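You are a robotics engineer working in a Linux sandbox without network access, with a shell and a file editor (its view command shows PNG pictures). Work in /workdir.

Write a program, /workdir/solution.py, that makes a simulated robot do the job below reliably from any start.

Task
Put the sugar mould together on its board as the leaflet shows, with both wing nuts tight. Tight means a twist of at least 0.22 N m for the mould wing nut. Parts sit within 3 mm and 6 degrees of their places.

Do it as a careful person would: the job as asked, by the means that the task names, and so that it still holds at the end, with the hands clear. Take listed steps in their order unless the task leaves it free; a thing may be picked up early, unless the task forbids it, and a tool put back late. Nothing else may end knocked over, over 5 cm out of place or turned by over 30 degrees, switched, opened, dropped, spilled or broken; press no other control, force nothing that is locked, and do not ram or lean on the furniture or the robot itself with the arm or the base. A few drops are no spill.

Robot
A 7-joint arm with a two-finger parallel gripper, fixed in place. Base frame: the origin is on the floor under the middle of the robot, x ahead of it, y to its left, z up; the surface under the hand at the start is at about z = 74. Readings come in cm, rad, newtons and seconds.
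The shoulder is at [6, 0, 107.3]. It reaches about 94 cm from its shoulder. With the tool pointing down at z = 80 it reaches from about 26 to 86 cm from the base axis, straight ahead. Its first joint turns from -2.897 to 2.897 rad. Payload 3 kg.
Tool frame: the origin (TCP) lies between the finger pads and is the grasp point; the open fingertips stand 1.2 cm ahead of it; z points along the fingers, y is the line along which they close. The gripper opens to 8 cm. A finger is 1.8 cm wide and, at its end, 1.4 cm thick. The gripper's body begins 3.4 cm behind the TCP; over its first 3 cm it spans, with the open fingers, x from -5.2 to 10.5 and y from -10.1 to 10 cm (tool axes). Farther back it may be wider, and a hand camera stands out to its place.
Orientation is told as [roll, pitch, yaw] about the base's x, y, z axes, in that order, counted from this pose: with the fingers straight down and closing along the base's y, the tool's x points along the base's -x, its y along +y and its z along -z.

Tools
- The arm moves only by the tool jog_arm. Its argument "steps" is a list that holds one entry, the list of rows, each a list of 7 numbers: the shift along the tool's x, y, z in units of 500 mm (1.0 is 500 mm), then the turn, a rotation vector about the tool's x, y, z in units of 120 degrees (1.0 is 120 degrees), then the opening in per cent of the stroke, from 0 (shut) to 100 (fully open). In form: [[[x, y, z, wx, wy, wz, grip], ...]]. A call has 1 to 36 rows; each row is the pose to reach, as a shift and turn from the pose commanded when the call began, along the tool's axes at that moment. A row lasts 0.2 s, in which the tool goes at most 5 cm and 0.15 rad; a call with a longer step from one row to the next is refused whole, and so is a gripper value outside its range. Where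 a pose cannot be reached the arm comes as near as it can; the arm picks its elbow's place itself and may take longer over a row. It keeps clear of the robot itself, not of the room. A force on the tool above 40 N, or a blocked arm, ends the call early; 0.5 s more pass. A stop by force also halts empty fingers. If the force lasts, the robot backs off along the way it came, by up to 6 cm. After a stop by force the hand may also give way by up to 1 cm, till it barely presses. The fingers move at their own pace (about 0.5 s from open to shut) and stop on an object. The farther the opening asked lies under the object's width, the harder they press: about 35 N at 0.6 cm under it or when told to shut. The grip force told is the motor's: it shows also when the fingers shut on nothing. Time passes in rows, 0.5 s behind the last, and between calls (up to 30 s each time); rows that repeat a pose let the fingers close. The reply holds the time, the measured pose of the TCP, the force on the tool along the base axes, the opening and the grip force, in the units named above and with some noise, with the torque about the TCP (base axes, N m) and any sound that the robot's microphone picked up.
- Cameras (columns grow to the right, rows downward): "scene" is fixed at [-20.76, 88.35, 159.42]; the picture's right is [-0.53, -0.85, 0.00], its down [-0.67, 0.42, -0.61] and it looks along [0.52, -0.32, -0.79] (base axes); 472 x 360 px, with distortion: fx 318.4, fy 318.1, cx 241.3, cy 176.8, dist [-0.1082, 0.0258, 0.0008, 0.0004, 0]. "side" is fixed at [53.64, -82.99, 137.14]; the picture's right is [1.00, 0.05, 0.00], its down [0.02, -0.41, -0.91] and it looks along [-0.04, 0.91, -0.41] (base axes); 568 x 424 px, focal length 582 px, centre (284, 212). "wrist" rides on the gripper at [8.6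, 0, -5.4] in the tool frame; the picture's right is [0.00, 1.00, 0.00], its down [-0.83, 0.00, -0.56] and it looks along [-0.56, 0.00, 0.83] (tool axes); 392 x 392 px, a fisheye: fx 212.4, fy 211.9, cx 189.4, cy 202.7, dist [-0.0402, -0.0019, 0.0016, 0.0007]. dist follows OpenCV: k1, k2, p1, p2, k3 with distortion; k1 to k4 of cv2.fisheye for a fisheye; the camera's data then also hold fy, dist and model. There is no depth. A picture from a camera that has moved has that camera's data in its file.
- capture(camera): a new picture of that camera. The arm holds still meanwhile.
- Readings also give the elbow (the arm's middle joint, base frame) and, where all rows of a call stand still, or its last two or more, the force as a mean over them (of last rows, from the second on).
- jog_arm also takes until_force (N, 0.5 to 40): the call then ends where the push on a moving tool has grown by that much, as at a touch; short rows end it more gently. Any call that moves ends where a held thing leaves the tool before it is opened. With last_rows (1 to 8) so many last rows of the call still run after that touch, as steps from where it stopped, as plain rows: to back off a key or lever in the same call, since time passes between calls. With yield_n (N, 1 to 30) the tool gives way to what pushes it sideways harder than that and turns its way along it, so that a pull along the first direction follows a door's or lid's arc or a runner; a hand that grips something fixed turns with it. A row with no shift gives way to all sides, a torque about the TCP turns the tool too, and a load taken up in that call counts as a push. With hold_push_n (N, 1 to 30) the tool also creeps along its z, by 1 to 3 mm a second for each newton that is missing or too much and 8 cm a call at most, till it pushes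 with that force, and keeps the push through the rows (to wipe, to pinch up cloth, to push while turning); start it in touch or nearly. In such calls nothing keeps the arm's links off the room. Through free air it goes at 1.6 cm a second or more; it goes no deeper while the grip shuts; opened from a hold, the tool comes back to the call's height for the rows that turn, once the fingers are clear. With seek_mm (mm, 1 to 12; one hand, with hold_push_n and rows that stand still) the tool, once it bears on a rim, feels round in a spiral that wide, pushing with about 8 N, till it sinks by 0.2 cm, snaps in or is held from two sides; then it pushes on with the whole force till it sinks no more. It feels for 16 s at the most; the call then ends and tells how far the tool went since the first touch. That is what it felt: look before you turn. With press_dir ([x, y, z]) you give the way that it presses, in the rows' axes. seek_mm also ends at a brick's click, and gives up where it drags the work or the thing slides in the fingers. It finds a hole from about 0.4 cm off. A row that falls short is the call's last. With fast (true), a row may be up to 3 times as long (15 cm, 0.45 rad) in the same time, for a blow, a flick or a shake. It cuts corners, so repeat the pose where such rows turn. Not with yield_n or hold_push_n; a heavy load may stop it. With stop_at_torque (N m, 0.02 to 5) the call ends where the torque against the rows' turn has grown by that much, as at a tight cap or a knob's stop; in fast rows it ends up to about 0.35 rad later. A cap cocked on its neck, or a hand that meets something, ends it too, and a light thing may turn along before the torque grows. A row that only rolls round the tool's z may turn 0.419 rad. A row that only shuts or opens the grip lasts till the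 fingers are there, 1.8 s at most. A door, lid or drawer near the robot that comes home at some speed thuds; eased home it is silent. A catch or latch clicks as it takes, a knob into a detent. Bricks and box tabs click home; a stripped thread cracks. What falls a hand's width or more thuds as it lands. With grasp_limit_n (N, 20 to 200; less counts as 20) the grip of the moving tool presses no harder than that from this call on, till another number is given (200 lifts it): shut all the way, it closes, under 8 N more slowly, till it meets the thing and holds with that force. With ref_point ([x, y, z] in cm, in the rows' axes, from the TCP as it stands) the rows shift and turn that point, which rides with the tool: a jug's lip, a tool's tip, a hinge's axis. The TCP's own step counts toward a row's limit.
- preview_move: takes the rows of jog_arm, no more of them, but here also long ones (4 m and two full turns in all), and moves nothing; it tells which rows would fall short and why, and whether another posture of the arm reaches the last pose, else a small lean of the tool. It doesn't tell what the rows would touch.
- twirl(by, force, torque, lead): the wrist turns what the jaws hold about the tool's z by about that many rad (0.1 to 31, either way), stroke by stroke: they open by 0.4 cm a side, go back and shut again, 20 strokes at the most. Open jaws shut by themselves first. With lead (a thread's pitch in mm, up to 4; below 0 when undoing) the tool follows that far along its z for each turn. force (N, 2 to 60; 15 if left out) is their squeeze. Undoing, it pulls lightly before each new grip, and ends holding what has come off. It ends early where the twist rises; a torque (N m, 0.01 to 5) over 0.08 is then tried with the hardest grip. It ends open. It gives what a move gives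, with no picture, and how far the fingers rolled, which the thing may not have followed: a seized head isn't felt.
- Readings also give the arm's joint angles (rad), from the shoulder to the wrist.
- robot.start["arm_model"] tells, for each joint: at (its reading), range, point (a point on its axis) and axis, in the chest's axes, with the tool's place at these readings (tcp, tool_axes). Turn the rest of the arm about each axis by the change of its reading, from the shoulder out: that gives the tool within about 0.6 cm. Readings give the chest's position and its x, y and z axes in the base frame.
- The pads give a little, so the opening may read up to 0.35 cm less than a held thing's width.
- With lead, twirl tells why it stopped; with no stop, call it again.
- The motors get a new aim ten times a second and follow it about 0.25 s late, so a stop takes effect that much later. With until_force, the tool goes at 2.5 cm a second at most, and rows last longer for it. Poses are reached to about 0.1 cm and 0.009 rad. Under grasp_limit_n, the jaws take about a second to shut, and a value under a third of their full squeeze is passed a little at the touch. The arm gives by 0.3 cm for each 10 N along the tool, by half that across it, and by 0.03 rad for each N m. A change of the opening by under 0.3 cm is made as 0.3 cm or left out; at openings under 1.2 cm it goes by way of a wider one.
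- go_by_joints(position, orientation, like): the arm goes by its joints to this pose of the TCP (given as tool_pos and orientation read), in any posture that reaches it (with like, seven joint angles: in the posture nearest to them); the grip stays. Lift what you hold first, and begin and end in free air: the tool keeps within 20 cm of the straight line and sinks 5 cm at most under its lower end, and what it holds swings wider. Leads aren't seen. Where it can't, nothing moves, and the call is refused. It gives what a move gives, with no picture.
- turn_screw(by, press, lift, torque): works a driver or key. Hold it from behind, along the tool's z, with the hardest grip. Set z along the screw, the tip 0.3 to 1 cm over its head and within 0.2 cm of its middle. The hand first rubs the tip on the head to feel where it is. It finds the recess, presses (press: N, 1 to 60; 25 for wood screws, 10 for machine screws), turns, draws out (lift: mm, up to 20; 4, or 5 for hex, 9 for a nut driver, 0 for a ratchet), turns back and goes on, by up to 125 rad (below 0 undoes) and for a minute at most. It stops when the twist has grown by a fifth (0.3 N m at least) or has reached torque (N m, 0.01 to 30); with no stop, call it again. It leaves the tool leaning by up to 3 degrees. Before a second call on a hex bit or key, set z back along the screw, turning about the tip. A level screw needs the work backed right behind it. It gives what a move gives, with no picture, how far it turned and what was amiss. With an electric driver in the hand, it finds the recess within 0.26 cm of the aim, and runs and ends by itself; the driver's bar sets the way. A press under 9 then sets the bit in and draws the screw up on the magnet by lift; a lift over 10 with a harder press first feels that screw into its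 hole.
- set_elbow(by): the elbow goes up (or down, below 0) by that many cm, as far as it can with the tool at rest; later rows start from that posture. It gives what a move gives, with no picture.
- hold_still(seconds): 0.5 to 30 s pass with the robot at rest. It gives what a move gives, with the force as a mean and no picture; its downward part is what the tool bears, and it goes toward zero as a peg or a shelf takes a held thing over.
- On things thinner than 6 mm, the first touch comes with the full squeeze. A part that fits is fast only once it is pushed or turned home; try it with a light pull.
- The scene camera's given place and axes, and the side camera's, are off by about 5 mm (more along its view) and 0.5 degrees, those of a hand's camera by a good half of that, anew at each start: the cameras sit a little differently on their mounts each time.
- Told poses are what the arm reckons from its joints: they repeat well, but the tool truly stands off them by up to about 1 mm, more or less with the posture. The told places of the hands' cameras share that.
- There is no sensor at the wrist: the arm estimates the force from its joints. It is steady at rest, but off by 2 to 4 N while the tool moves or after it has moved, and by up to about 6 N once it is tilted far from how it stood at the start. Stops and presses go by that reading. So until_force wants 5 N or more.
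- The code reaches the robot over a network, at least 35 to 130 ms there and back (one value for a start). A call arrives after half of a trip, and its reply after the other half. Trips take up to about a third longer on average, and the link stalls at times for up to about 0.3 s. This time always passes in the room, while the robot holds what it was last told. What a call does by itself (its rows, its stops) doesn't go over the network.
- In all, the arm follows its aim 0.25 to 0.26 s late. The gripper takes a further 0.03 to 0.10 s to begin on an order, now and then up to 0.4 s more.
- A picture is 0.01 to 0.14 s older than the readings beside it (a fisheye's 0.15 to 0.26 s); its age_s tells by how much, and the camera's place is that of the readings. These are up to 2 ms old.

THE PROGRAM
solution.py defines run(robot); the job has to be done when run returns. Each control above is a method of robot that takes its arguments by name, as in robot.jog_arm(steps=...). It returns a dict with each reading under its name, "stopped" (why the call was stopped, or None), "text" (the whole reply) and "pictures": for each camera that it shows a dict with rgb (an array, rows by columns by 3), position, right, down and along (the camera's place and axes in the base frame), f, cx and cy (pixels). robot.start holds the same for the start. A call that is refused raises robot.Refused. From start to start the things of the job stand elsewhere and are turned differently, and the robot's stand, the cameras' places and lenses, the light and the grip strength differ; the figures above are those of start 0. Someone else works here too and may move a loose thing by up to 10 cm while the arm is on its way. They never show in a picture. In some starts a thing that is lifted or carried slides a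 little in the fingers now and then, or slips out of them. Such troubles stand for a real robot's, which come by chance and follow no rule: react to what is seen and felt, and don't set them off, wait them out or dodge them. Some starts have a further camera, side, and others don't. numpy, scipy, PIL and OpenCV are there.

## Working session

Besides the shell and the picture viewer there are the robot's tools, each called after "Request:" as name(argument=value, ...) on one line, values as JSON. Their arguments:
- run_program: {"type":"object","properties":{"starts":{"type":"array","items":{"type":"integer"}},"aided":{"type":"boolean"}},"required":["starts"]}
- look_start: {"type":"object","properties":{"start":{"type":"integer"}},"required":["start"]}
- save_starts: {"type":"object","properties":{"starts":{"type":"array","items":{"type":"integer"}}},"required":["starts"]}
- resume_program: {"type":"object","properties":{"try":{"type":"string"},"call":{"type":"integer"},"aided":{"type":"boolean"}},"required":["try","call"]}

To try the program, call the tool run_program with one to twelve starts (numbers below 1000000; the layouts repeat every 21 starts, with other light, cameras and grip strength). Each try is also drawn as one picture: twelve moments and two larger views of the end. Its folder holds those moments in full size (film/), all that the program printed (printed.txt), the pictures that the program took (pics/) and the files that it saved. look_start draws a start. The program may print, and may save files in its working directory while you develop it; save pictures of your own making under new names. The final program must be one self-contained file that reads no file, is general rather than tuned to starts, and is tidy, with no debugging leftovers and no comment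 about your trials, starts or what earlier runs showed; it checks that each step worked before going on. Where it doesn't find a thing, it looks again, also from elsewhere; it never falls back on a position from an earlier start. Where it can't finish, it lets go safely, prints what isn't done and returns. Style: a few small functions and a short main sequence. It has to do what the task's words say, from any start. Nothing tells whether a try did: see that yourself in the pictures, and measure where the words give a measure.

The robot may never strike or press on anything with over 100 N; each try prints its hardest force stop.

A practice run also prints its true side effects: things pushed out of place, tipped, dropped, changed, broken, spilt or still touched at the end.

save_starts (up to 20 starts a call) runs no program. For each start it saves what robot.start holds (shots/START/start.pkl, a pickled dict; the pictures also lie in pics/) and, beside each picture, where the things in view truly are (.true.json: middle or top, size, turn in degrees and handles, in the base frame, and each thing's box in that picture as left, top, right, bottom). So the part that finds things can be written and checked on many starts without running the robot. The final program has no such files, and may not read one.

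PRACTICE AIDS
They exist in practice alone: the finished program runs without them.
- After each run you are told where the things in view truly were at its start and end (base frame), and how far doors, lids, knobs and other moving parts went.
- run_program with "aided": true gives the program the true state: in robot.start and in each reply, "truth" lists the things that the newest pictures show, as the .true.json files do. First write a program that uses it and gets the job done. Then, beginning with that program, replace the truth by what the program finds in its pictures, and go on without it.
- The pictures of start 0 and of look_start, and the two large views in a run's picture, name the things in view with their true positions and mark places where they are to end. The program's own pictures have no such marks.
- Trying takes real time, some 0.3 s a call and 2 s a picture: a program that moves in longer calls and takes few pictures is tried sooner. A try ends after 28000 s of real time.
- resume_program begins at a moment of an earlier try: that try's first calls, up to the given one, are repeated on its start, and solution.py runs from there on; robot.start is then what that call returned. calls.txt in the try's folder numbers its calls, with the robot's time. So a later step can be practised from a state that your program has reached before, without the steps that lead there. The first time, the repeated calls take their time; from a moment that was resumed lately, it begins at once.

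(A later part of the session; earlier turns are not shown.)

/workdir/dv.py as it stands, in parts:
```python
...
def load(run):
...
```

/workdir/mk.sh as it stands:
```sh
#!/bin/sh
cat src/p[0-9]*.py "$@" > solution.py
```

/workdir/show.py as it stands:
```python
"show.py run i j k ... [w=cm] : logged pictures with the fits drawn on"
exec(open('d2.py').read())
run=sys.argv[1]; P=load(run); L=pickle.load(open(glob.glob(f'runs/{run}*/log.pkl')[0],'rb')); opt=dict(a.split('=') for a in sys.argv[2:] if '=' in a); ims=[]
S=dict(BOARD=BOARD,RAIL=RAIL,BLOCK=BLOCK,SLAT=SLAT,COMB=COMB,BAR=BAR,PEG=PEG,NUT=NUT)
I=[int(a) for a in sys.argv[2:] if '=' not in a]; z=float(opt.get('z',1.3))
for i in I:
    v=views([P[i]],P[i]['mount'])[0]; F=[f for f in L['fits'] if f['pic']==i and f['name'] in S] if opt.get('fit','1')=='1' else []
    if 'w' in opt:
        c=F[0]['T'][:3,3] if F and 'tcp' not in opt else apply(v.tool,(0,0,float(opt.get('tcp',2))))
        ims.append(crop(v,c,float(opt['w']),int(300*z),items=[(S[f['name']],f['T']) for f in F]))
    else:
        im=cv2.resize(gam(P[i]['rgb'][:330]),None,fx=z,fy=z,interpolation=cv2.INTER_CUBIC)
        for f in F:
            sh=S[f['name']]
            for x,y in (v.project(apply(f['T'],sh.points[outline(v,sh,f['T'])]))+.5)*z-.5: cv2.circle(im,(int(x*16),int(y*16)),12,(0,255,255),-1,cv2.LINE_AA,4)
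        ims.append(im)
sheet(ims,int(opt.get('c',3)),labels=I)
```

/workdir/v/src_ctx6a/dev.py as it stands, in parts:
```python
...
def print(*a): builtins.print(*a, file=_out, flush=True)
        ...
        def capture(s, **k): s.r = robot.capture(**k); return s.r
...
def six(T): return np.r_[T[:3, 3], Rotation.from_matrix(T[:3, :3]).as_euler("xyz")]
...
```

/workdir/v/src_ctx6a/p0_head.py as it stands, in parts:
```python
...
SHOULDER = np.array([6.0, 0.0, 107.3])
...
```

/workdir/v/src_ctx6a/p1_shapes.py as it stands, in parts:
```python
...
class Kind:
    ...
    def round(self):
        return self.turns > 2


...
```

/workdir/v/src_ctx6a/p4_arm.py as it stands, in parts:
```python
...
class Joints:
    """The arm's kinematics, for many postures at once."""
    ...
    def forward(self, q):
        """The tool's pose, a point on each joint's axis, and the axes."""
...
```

View /workdir/v/a.jpg

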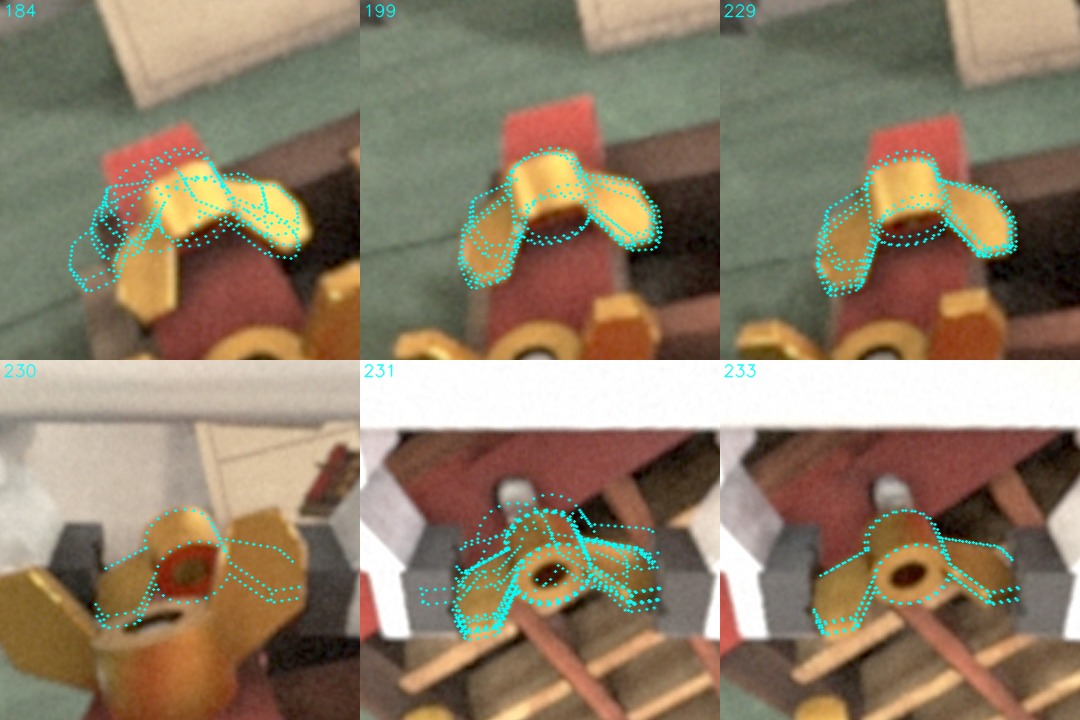

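```bash
cd /workdir; cat t1.py d2.py | head -80; cat > t10.py <<'E'
exec(open('d2.py').read())
for d in sorted(glob.glob('runs/03[1-9]*')):
    try: L=pickle.load(open(d+'/log.pkl','rb'))
    except: continue
    by={}
    for f in L['fits']:
        if f['name']=='NUT' and f['by'] in('approach','<listcomp>') and f['T0'][2,3]>79: by.setdefault(f['pic'],[]).append(f)
    for p,F in by.items():
        f=max(F,key=lambda f:f['share']+.08*(f is F[0])); print(d[5:],p,'%.2f'%f['share'],'from',F[0]['T0'][2,:3].round(2),'to',f['T'][2,:3].round(2),(f['T']-F[0]['T0'])[:3,3].round(2))
E
python t10.py
```

```text
exec(open('d2.py').read())
st=pickle.load(open('shots/0/start.pkl','rb'))
J=Joints(st)
def state(run,i):
    S = pickle.load(open(glob.glob("/workdir/runs/%s*/log.pkl" % run)[0], "rb"))["states"][i]
    bench = Bench(S["board"]); bench.others, bench.spots = S["others"], S["spots"]
    bench.loose, bench.seated = ([Part(KINDS[k], T) for k, T in S[n]] for n in ("loose", "seated"))
    return bench
if sys.argv[0]=='t1.py':
  for s in (43,49,51,44,45,55,42):
    b=state('017_start%d'%s,-1)
    for seat in NUTS.seats:
        p,g,goal,direct=plan(J,b,NUTS,seat); T=p.pose@g.hold; U=goal@g.hold
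        print(s,direct,'%.1f'%g.cost,'pick z,x',T[2,2].round(2),T[2,0].round(2),'set',(inv(b.board)@U)[:3,2].round(2),U[2,0].round(2)); b.loose.remove(p)
import pickle,glob,json,time,os,sys
for f in sorted(glob.glob('/workdir/src/p[0-9]*.py')): exec(compile(open(f).read(),f,'exec'))
np.set_printoptions(precision=3,suppress=True,linewidth=200)
from dv import sheet,gam,truth,load
def views(P,mount=np.eye(4)):
    out=[]
    for p in P:
        v=View(p,p.get('width',8.0),mount); v.name=p['name']; v.pic=p; out.append(v)
    return out
def crop(v,c,w,n=500,h=None,items=(),g=.7):
    h=h or w; C=v.camera; c=np.asarray(c,float); d=unit(c-C[:3,3]); r=-C[:3,0]; r=unit(r-d*(r@d)); dn=np.cross(d,r); m=int(n*h/w)
    A,B=np.meshgrid(np.linspace(-w/2,w/2,n),np.linspace(-h/2,h/2,m))
    im=gam(v.sample(v.project(c+A[...,None]*r+B[...,None]*dn),v.rgb,cv2.INTER_CUBIC).clip(0,255),g)
    for sh,T in items:
        q=apply(T,sh.points[outline(v,sh,T,[])])-C[:3,3]; q=q*(norm(c-C[:3,3])/(q@d))[:,None]
        for x,y in zip((q@r/w+.5)*(n-1),(q@dn/h+.5)*(m-1)):
            if abs(x)<5000 and abs(y)<5000: cv2.circle(im,(int(x*16),int(y*16)),14,(0,255,255),-1,cv2.LINE_AA,4)
    return im
def six(T): return np.r_[T[:3,3],Rotation.from_matrix(T[:3,:3]).as_euler('xyz')]
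def dims(shape,sets,sym=(0,1),perview=.03,minn=8,lens=False):
    "sets: list of (T,views,others). linear solve for mirrored plane offsets"
    keys={}; blocks=[]
    def key(p,n):
        q=p.copy(); m=n.copy()
        for a in sym:
            if q[a]<0 or (abs(q[a])<1e-6 and m[a]<0): q[a]*=-1; m[a]*=-1
        k=int(np.argmax(abs(m)))
        if abs(m[k])>.9999: return [(f'{"xyz"[k]}={q[k]:.2f}',m[k])]
        return None
    R=[];n0=0
    for T,V,others in sets:
        base=n0; n0+=6
        for v in V:
            idx=outline(v,shape,T,others)
            if len(idx)<6: continue
            p,n,px,c=find_edges(v,shape,T,idx,.1); M=inv(v.camera)@T
            f=lambda q:((v.pixels(apply(M,q))-px)*n).sum(1)
            r=f(p); G=np.array([f(p+1e-4*e)-r for e in np.eye(3)]).T/1e-4
            Jp=np.c_[G,np.cross(p,G)]; vb=n0; n0+=6
            for i in range(len(idx)):
                a,b=shape.face_a[idx[i]],shape.face_b[idx[i]]; e={}
                ka,kb=key(p[i],a),key(p[i],b)
                if abs(p[i][2]*1000-round(p[i][2],1)*1000-15)<1 and a[2]>.99 and abs(b[2])<1e-6 and abs(round(p[i][2],1)-p[i][2])>.01:
                    cpos=p[i]+b*.5
                    e['hole_r']=-G[i]@b; e['hole_z']=G[i][2]
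                    if abs(cpos[0])>1: e['hole_x']=G[i][0]*np.sign(cpos[0])
                    e['hole_y']=G[i][1]*(np.sign(cpos[1]) if abs(cpos[1])>1 else 1)
                else:
                    for k,m in ((ka,a),(kb,b)):
                        if k: e[k[0][0]]=e.get(k[0][0],0)+G[i]@m*k[0][1]
                if lens:
                    u=(px[i]-v.centre); e['f%']=u@n[i]/100; e['cx']=n[i][0]; e['cy']=n[i][1]; e['k1%']=u@n[i]/100*(u@u)/212**2
                R.append((r[i],min(c[i]/.25,1),base,vb,Jp[i],e))
        blocks.append(base)
    for x in R:
        for k in x[5]: keys[k]=keys.get(k,0)+(x[1]>.4)
    K=sorted(keys); A=np.zeros((len(R),n0+len(K))); y=np.array([x[0] for x in R]); w0=np.array([x[1] for x in R])**2
    for i,x in enumerate(R):
        A[i,x[2]:x[2]+6]=x[4]; A[i,x[3]:x[3]+6]=x[4]
        for k,g in x[5].items(): A[i,n0+K.index(k)]=g
    pr=np.r_[np.tile([perview]*3+[perview/25]*3,n0//6),[1 if k in('f%','cx','cy','k1%') else .15 for k in K]]
    for b in blocks: pr[b:b+6]=[.05,.05,.03,.002,.002,.01]
    x=np.zeros(A.shape[1])
    for it in range(8):
        res=y+A@x; w=w0/(1+(res/.5)**2)**2/.5**2
        H=A.T@(A*w[:,None])+np.diag(pr**-2.); x=-np.linalg.solve(H,A.T@(w*y))
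034_start12 139 0.74 from [-0.31  0.95 -0.  ] to [-0.31  0.95  0.  ] [0.09 0.08 0.  ]
034_start63 157 0.81 from [-0.31  0.95 -0.  ] to [-0.31  0.95  0.02] [ 0.04 -0.14 -0.02]
034_start65 184 0.33 from [-0.31  0.95 -0.  ] to [-0.28  0.96 -0.01] [ 0.06 -0.32  0.01]
034_start65 199 0.38 from [-0.23  0.96 -0.19] to [-0.21  0.96 -0.21] [-0.22  0.06  0.02]
034_start65 214 0.44 from [-0.17  0.94 -0.28] to [-0.18  0.93 -0.31] [-0.17 -0.04  0.03]
034_start65 229 0.47 from [-0.16  0.91 -0.39] to [-0.16  0.9  -0.41] [-0.14 -0.01  0.02]
034_start68 388 0.75 from [0.31 0.95 0.  ] to [ 0.3   0.95 -0.01] [ 0.12 -0.16  0.01]
034_start74 171 0.75 from [-0.31  0.95  0.  ] to [-0.32  0.95 -0.  ] [-0.04 -0.17  0.01]
```

```bash
cd /workdir; sed -n 376,403p runs/034_start65/log.txt | cut -c1-200; python show.py 034_start65 181 182 183 184 185 199 w=10 z=1.2 fit=0 tcp=1
```

```text
    !! t=1518.2 stopped in row 8: the torque grew by the amount asked; the commanded p [] [-1.6, 0.0, -1.1] 2.19
    tight 4.30 [-0.06, 0.02, 0.41] 2.38 -0.67
    tight 5.70 [-0.08, 0.2, 0.47] 2.43 -0.60
    tight 6.00 [-0.04, 0.23, 0.41] 2.47 -0.54
    #179 locate_mould MOULD 0.52 [ 0.03 -0.01  0.  ] [-2  1  0]
    #179 inspect NUT 0.53 [0.   0.   0.02] [ 0  0 96]
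    nut 0.03 0.53
    !! t=1531.5 stopped in row 9: the torque grew by the amount asked; the commanded p [] [0.1, -0.6, -0.8] 2.07
    tight 4.50 [-0.32, -0.11, 0.13] 2.39 -0.40
    tight 20.00 [-0.17, -0.14, 0.74] 2.51 -0.35
    #180 locate_mould MOULD 0.51 [ 0.02 -0.02  0.  ] [-2  1 -2]
    #180 inspect NUT 0.60 [ 0.    0.   -0.01] [  0   0 108]
    nut -0.01 0.60
wing nut cost 1.6 t 1540.8 RELAY w 1.45 4.2 [0.06 0.73 0.7 ] [ 0.16 -0.99 -0.  ] call 885
    #181 approach NUT 0.62 [-0.06 -0.01  0.01] [-7  1  2]
    #181 approach NUT 0.44 [-0.28 -0.1   0.03] [ -9 -19   9]
    #181 approach NUT 0.27 [ 0.14 -0.04 -0.02] [ -2 -32 -24]
    #182 take NUT 0.42 [-0.03 -0.05 -0.03] [-4 30 33]
    #183 check_hold NUT 0.52 [-0.03 -0.    0.  ] [18 13  5]
    #183 check_hold NUT 0.45 [-0.04  0.04 -0.1 ] [ -8  56 -19]
    #183 check_hold NUT 0.37 [ 0.08 -0.09  0.  ] [ 62  21 -20]
    #183 check_hold NUT 0.23 [-0.    0.02 -0.01] [-18  -7  -9]
    #183 check_hold NUT 0.52 [-0.05  0.02 -0.08] [ 15  17 -10]
    #183 check_hold NUT 0.37 [ 0.02 -0.05  0.06] [55 12  4]
    #183 check_hold NUT 0.62 [-0.02 -0.06  0.01] [18 25  3]
    #183 check_hold NUT 0.48 [ 0. -0. -0.] [0 0 0]
    !! t=1602.0 stopped in row 7: the force on the tool changed by as much as was aske [] [1.5, 0.2, 1.1] 1.43
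wing nut cost 0.8 t 1606.0 direct w 4.1 5.6 [0.05 0.33 1.43] [ 0.11 -0.9  -0.42] call 906
```

View /workdir/v/a.jpg

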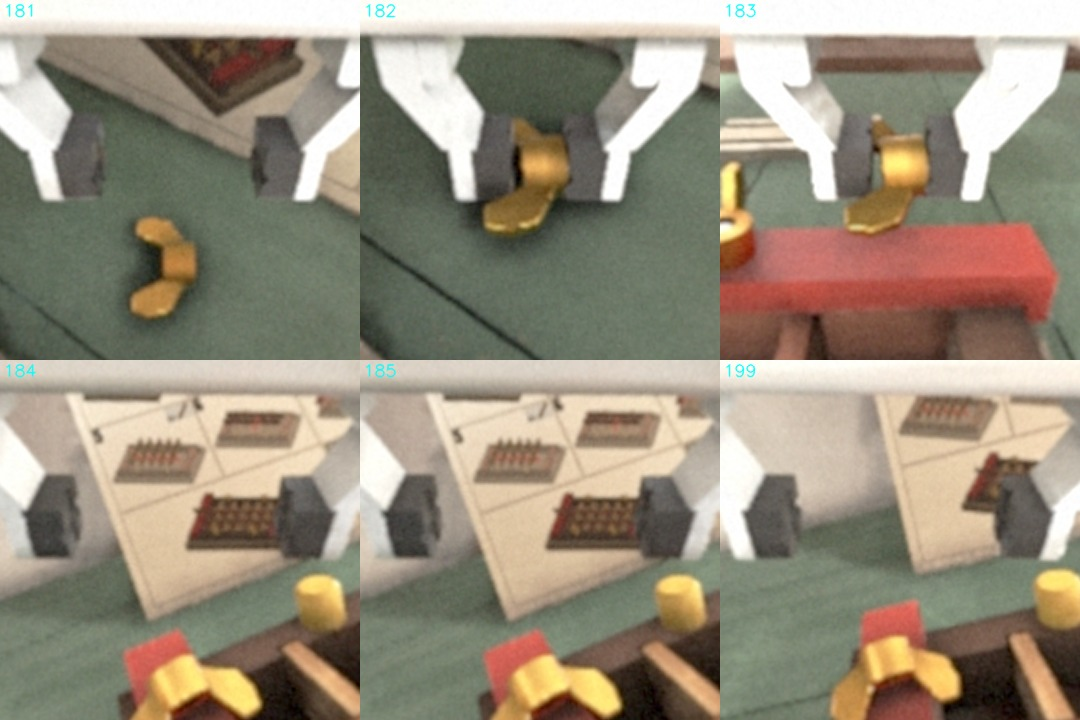

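```bash
cd /workdir
grep -n "195[0-9]\." runs/034_start65/calls.txt | cut -c1-150 | head; sed -n 136,250p runs/034_start29/log.txt | grep -v "^    #" | cut -c1-260
```

```text
1118:1118 1950.1 s jog_arm
1119:1119 1951.2 s jog_arm
1120:1120 1953.5 s jog_arm
1121:1121 1954.7 s jog_arm
1122:1122 1954.8 s capture
1123:1123 1956.6 s jog_arm
1124:1124 1959.0 s jog_arm
    seat [ 0.01 -0.   -0.03 -0.84 -0.35  3.94] 0.93
cross slat cost 0.3 t 503.7 direct w 0.79 2.3 [0.  0.  2.5] [ 0.  0. -1.] call 345
    !! t=520.7 stopped in row 7: the held thing left the tool; the commanded pose is  [] [0.4, -1.2, -0.6] 0.0
MISHAP the cross slat did not come up 520.7 [62.3   0.34 82.19] 0.0 call 354
    stock cross slat [54.37 -8.03  0.42] up [-0.  1.  0.]
    stock cross slat [ 36.96 -20.87   1.47] up [-0. -0.  1.]
    stock cross slat [ 30.51 -10.34   1.82] up [ 0. -0.  1.]
    stock cross slat [ 26.49 -10.36   1.83] up [0. 0. 1.]
    stock cross slat [ 42.51 -10.36   1.82] up [0. 0. 1.]
cross slat cost 0.3 t 579.5 direct w 0.79 2.3 [0.  0.  2.5] [ 0.  0. -1.] call 409
    down -0.08 [ 0.03  0.   -0.08  1.43 -4.8  -3.95]
    seat [-0.05 -0.01 -0.01 -0.88 -0.05 -5.07] 0.97
cross slat cost 0.3 t 640.9 direct w 0.79 2.3 [0.  0.  2.5] [ 0.  0. -1.] call 429
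    down -0.03 [ 0.04 -0.05 -0.03  1.67  1.69 -2.28]
    seat [ 0.   -0.02 -0.01  1.21  0.34 -0.89] 0.92
cross slat cost 0.3 t 668.4 direct w 0.79 2.3 [0.  0.  2.5] [ 0.  0. -1.] call 445
    down 0.02 [ 0.02  0.04  0.02 -1.07 -3.15 -3.49]
    seat [-0.05  0.04 -0.02 -2.09  0.5  -2.64] 0.95
cross slat cost 0.7 t 703.1 direct w 0.79 2.3 [0.  0.  2.6] [-0.2   0.   -0.98] call 470
    down -0.02 [ 0.03 -0.   -0.02 -4.93  1.09  2.75]
    seat [-0.03 -0.01 -0.01 -0.23  0.15  1.19] 0.93
cross slat cost 0.7 t 738.4 RELAY w 2.8 4.3 [0.   1.08 1.4 ] [-0.2  -0.98  0.  ] call 493
cross slat cost 1.8 t 777.2 direct w 0.79 2.3 [ 1.  -0.   2.8] [-0.56  0.   -0.83] call 513
    !! t=786.2 None ['out of reach, approached as far as the arm can: row 17 (row 17: the arm is stretched; short by 3.4 cm and 0.035 rad)'] [0.3, -0.6, -0.1] 2.3
MISHAP the arm was stopped on its way 786.2 [61.11 34.39 94.89] 2.3 call 516
    !! t=788.7 None ['out of reach, approached as far as the arm can: row 1 (row 1: the arm is stretched; short by 0.6 cm and 0.0 rad)'] [0.7, -0.4, -0.2] 3.3
    stock cross slat [27.21  9.51  0.38] up [-0.  1.  0.]
cross slat cost 0.3 t 842.6 RELAY w 2.8 4.3 [0.  0.9 1.4] [ 0. -1.  0.] call 571
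cross slat cost 1.8 t 908.5 direct w 0.79 2.3 [ 1.  -0.   2.8] [-0.56  0.   -0.83] call 595
    !! t=917.0 None ['out of reach, approached as far as the arm can: row 26 (row 26: the arm is stretched; short by 2.8 cm and 0.035 rad)'] [-0.7, -0.4, -0.9] 2.3
MISHAP the arm was stopped on its way 917.0 [ 64.78  -4.94 100.21] 2.3 call 597
    !! t=919.3 None ['out of reach, approached as far as the arm can: row 1 (row 1: the arm is stretched; short by 0.6 cm and 0.0 rad)'] [-0.8, -0.3, -0.7] 3.3
    stock cross slat [52.59 -5.62  0.43] up [ 0.  1. -0.]
cross slat cost 0.6 t 976.2 RELAY w 2.8 4.3 [-1.   0.9  1.4] [ 0. -1.  0.] call 652
cross slat cost 1.4 t 1044.7 direct w 0.79 2.3 [-1.   0.   2.7] [ 0.39  0.   -0.92] call 675
MISHAP the cross slat is no longer where it was 1057.3 [51.61 38.4  82.26] 2.32 call 681
    stock cross slat [23.18 23.21  0.48] up [-0.  1.  0.]
cross slat cost 0.6 t 1115.6 RELAY w 2.8 4.3 [1.  0.9 1.4] [ 0. -1.  0.] call 736
cross slat cost 1.8 t 1179.6 direct w 0.79 2.3 [ 1.  -0.   2.8] [-0.56  0.   -0.83] call 757
    !! t=1188.2 None ['out of reach, approached as far as the arm can: row 26 (row 26: the arm is stretched; short by 2.8 cm and 0.035 rad)'] [-0.5, -0.9, 0.7] 2.32
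MISHAP the arm was stopped on its way 1188.2 [ 64.79  -4.91 100.29] 2.32 call 759
    !! t=1190.7 None ['out of reach, approached as far as the arm can: row 1 (row 1: the arm is stretched; short by 0.6 cm and 0.0 rad)'] [-0.7, -1.2, -0.1] 3.32
    stock cross slat [ 58.07 -12.04   7.44] up [ 1. -0. -0.]
cross slat cost 1.8 t 1251.0 direct w 0.79 2.3 [ 1.  -0.   2.8] [-0.56  0.   -0.83] call 814
    !! t=1290.1 None ['out of reach, approached as far as the arm can: row 23 (row 23: the arm is stretched; short by 2.5 cm and 0.035 rad)'] [-0.3, 0.3, 0.3] 2.32
MISHAP the arm was stopped on its way 1290.1 [65.92 -3.86 94.98] 2.32 call 817
    !! t=1292.6 None ['out of reach, approached as far as the arm can: row 1 (row 1: the arm is stretched; short by 0.6 cm and 0.0 rad)'] [-0.1, 0.3, 0.2] 3.32
    stock cross slat [ 58.06 -12.04   7.46] up [ 1.  0. -0.]
cross slat cost 1.8 t 1352.3 direct w 0.79 2.3 [ 1.  -0.   2.8] [-0.56  0.   -0.83] call 872
    !! t=1394.1 None ['out of reach, approached as far as the arm can: row 9 (row 9: the arm is stretched; short by 2.7 cm and 0.035 rad)'] [0.3, 0.3, 0.0] 2.3
MISHAP the arm was stopped on its way 1394.1 [65.98 -3.73 94.71] 2.3 call 875
    !! t=1396.5 None ['out of reach, approached as far as the arm can: row 1 (row 1: the arm is stretched; short by 0.6 cm and 0.0 rad)'] [0.3, -0.1, -0.2] 3.3
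    stock cross slat [ 58.06 -12.02   7.5 ] up [ 1.  0. -0.]
cross slat cost 1.8 t 1454.8 direct w 0.79 2.3 [ 1.  -0.   2.8] [-0.56  0.   -0.83] call 930
    !! t=1496.5 None ['out of reach, approached as far as the arm can: row 8 (row 8: the arm is stretched; short by 2.3 cm and 0.035 rad)'] [-0.6, -1.1, -1.3] 2.32
MISHAP the arm was stopped on its way 1496.5 [66.23 -4.02 89.99] 2.32 call 933
```

```bash
cd /workdir; sed -n '505,519p;593,599p;672,683p' runs/034_start29/calls.txt | cut -c1-150 | tr '\n' ';'; cat > t11.py <<'E'
exec(open('t1.py').read())
L=pickle.load(open('runs/034_start29/log.pkl','rb'))
for i,S in enumerate(L['states']):
    if S['t']>730 and S['t']<1300:
        print(i,S['t'],[ (six(T).round(1), 'r %.0f'%norm(T[:2,3]-SHOULDER[:2])) for k,T in S['loose'] if k==3])
P=pickle.load(open('runs/034_start29/pics.pkl','rb'))
for i,p in enumerate(P):
    if 735<p['t']<790 or 1040<p['t']<1060: print(i,p['t'],p['tool'][:3,3].round(1),p['tool'][:3,2].round(2),p['q'].round(2))
E
python t11.py
```

```text
505 767.1 s jog_arm;506 767.2 s capture;507 768.5 s jog_arm;508 769.5 s jog_arm;509 770.4 s jog_arm;510 771.4 s jog_arm;511 773.4 s jog_arm;512 774.8 s jog_arm;513 777.2 s jog_arm;514 779.5 s jog_arm;515 781.9 s go_by_joints;516 786.2 s jog_arm;517 786.3 s capture;518 787.9 s jog_arm;519 788.7 s jog_arm;593 904.3 s jog_arm;594 906.1 s jog_arm;595 908.5 s jog_arm;596 911.1 s jog_arm;597 917.0 s jog_arm;598 917.1 s capture;599 918.5 s jog_arm;672 1038.7 s jog_arm;673 1040.7 s jog_arm;674 1042.3 s jog_arm;675 1044.7 s jog_arm;676 1047.5 s jog_arm;677 1050.0 s go_by_joints;678 1052.4 s go_by_joints;679 1054.8 s go_by_joints;680 1057.3 s jog_arm;681 1057.4 s capture;682 1057.5 s capture;683 1059.1 s jog_arm;14 738.4 [(array([62.1,  0.4, 74.4,  1.6,  0. , -1.9]), 'r 56')]
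15 777.2 [(array([56.3, 36.8, 81.4,  3. , -1.6,  0. ]), 'r 62')]
16 842.6 [(array([55. , 31.6, 74.4,  1.6,  0. , -2.3]), 'r 58')]
17 908.5 [(array([59.2, -4.4, 81.4,  3.1, -1.6,  0. ]), 'r 53')]
18 976.2 [(array([59.8,  4. , 74.5,  1.6, -0. ,  1.5]), 'r 54')]
19 1044.7 [(array([59.7, 37. , 81.4, -3. ,  1.6,  0. ]), 'r 65')]
20 1115.6 [(array([62.2, 44.9, 74.5,  1.6,  0. , -1.7]), 'r 72')]
21 1179.6 [(array([59.2, -4.3, 81.4,  3.1, -1.6,  0. ]), 'r 53')]
22 1251.0 [(array([59.2, -4.3, 81.4, -3.1, -1.6, -0.3]), 'r 53')]
101 738.4 [31.3 42.4 84.4] [-0.14 -0.14 -0.98] [0.97 0.32 0.05 2.28 0.04 0.74 0.2 ]
102 750.6 [60.8  0.9 81. ] [ 0.07  0.19 -0.98] [-0.    0.44  0.02  2.24  0.46  0.42 -1.61]
103 756.5 [60.8  0.9 75.6] [ 0.07  0.18 -0.98] [-0.04  0.59  0.06  2.2   0.5   0.31 -1.66]
104 767.1 [57.4 35.4 83.5] [ 0.17  0.97 -0.19] [0.35 0.65 0.02 2.09 2.   1.18 0.37]
105 786.2 [61.1 34.4 94.9] [-0.81  0.17 -0.57] [ 0.39  1.27 -0.1   0.43  0.68  2.24  0.69]
139 1057.3 [51.6 38.4 82.3] [ 0.91 -0.15 -0.39] [ 0.89  0.58  0.02  2.14 -1.87  1.01 -0.44]
140 1057.3 [51.6 38.4 82.3] [ 0.91 -0.15 -0.39] [ 0.89  0.58  0.02  2.14 -1.87  1.01 -0.44]<sys>:0: UserWarning: Gimbal lock detected. Setting third angle to zero since it is not possible to uniquely determine all angles.
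```

```bash
cd /workdir; cat > src/x9.py <<'E'
def run(robot):
    builtins.print(robot.start["joint angles"], robot.start["tool_pos"], robot.start["orientation"])
    for c in ("scene", "side"):
        try: robot.capture(camera=c)
        except Exception as e: builtins.print(c, e)
    J = Joints(robot.start); T, P, A = J.forward(np.array([robot.start["joint angles"]])); builtins.print(P[0], A[0], T[0])
E
sh mk.sh src/dev.py src/x9.py
```

```text
(no output)
```

Request:
resume_program(try="034_start65", call=1120)

```text
start 65: the program ran to its end; ended at 1954 s after 2 calls; force stops 1, the hardest at 40 N; side effects: mould nut0 is still touched; mould slat holder is still touched; picture: runs/035_start65/film.png
truly, at the start (base frame, cm): side rail middle [56.9, 33.8, 75.6], turned -3.0 degrees; end block middle [53.8, -8.6, 75.4], turned -91.0 degrees; long comb middle [48.6, 52.1, 75.8], turned 3.0 degrees; red clamp bar middle [35.7, 25.3, 75.0], turned -12.0 degrees; side rail middle [47.2, 41.6, 75.6], turned -6.0 degrees; end block middle [63.5, -16.8, 75.4], turned -89.0 degrees; long comb middle [46.6, 64.1, 75.4], turned -2.0 degrees; red clamp bar middle [37.6, -0.4, 75.0], turned -1.0 degrees; cross slat middle [41.3, -14.8, 75.8], turned -85.0 degrees; cross slat middle [30.7, -8.2, 75.4], turned -176.0 degrees; cross slat middle [42.0, -22.8, 75.8], turned -85.0 degrees; cross slat middle [42.3, -26.8, 75.8], turned -85.0 degrees; cross slat middle [82.5, -31.7, 75.4], turned -159.0 degrees; yellow locking peg middle [68.2, -0.7, 74.7], turned -174.0 degrees; yellow locking peg middle [42.0, -42.8, 74.7], turned 80.0 degrees; yellow locking peg middle [33.2, -34.8, 74.7], turned 14.0 degrees
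truly, at the end (base frame, cm): side rail middle [59.4, 12.0, 77.6], turned 90.0 degrees; end block middle [51.5, -1.5, 77.8], turned 90.0 degrees; long comb middle [53.8, 11.9, 77.8], turned 90.0 degrees; red clamp bar middle [51.5, 25.4, 79.4], turned -90.0 degrees; side rail middle [43.6, 11.9, 77.6], turned -90.0 degrees; end block middle [51.5, 25.4, 77.8], turned -90.0 degrees; long comb middle [49.1, 11.9, 77.8], turned -90.0 degrees; red clamp bar middle [51.6, -1.5, 79.4], turned 91.0 degrees; cross slat middle [51.5, 11.9, 77.8], turned 90.0 degrees; cross slat middle [51.5, 3.5, 77.8], turned -90.0 degrees; cross slat middle [51.5, 20.3, 77.8], turned 90.0 degrees; cross slat middle [51.5, 16.1, 77.8], turned -90.0 degrees; cross slat middle [51.5, 7.7, 77.8], turned 90.0 degrees; yellow locking peg middle [43.7, 5.7, 77.9], turned -136.0 degrees; yellow locking peg middle [59.4, 5.7, 77.9], turned -128.0 degrees; yellow locking peg middle [59.4, 18.3, 77.9], turned -127.0 degrees
[-0.539, 0.696, 0.005, 2.372, 1.649, 1.696, 0.288] [51.26, -1.62, 82.66] [-2.14, 1.319, 1.983]
[[  5.97  -0.01 107.28]
 [  5.97  -0.01 107.28]
 [ 23.34 -10.41 131.54]
 [ 28.81 -13.63 126.25]
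 [ 38.38 -19.15  88.57]
 [ 38.38 -19.15  88.57]
 [ 45.61  -9.83  81.3 ]] [[-0.    0.    1.  ]
 [ 0.51  0.86  0.  ]
 [ 0.55 -0.33  0.77]
 [ 0.51  0.86  0.  ]
 [ 0.07 -0.03 -1.  ]
 [ 0.82 -0.57  0.07]
 [ 0.56  0.82  0.13]] [[ 0.1   0.82  0.56 51.24]
 [-0.23 -0.53  0.82 -1.68]
 [ 0.97 -0.21  0.13 82.63]
 [ 0.    0.    0.    1.  ]]
```

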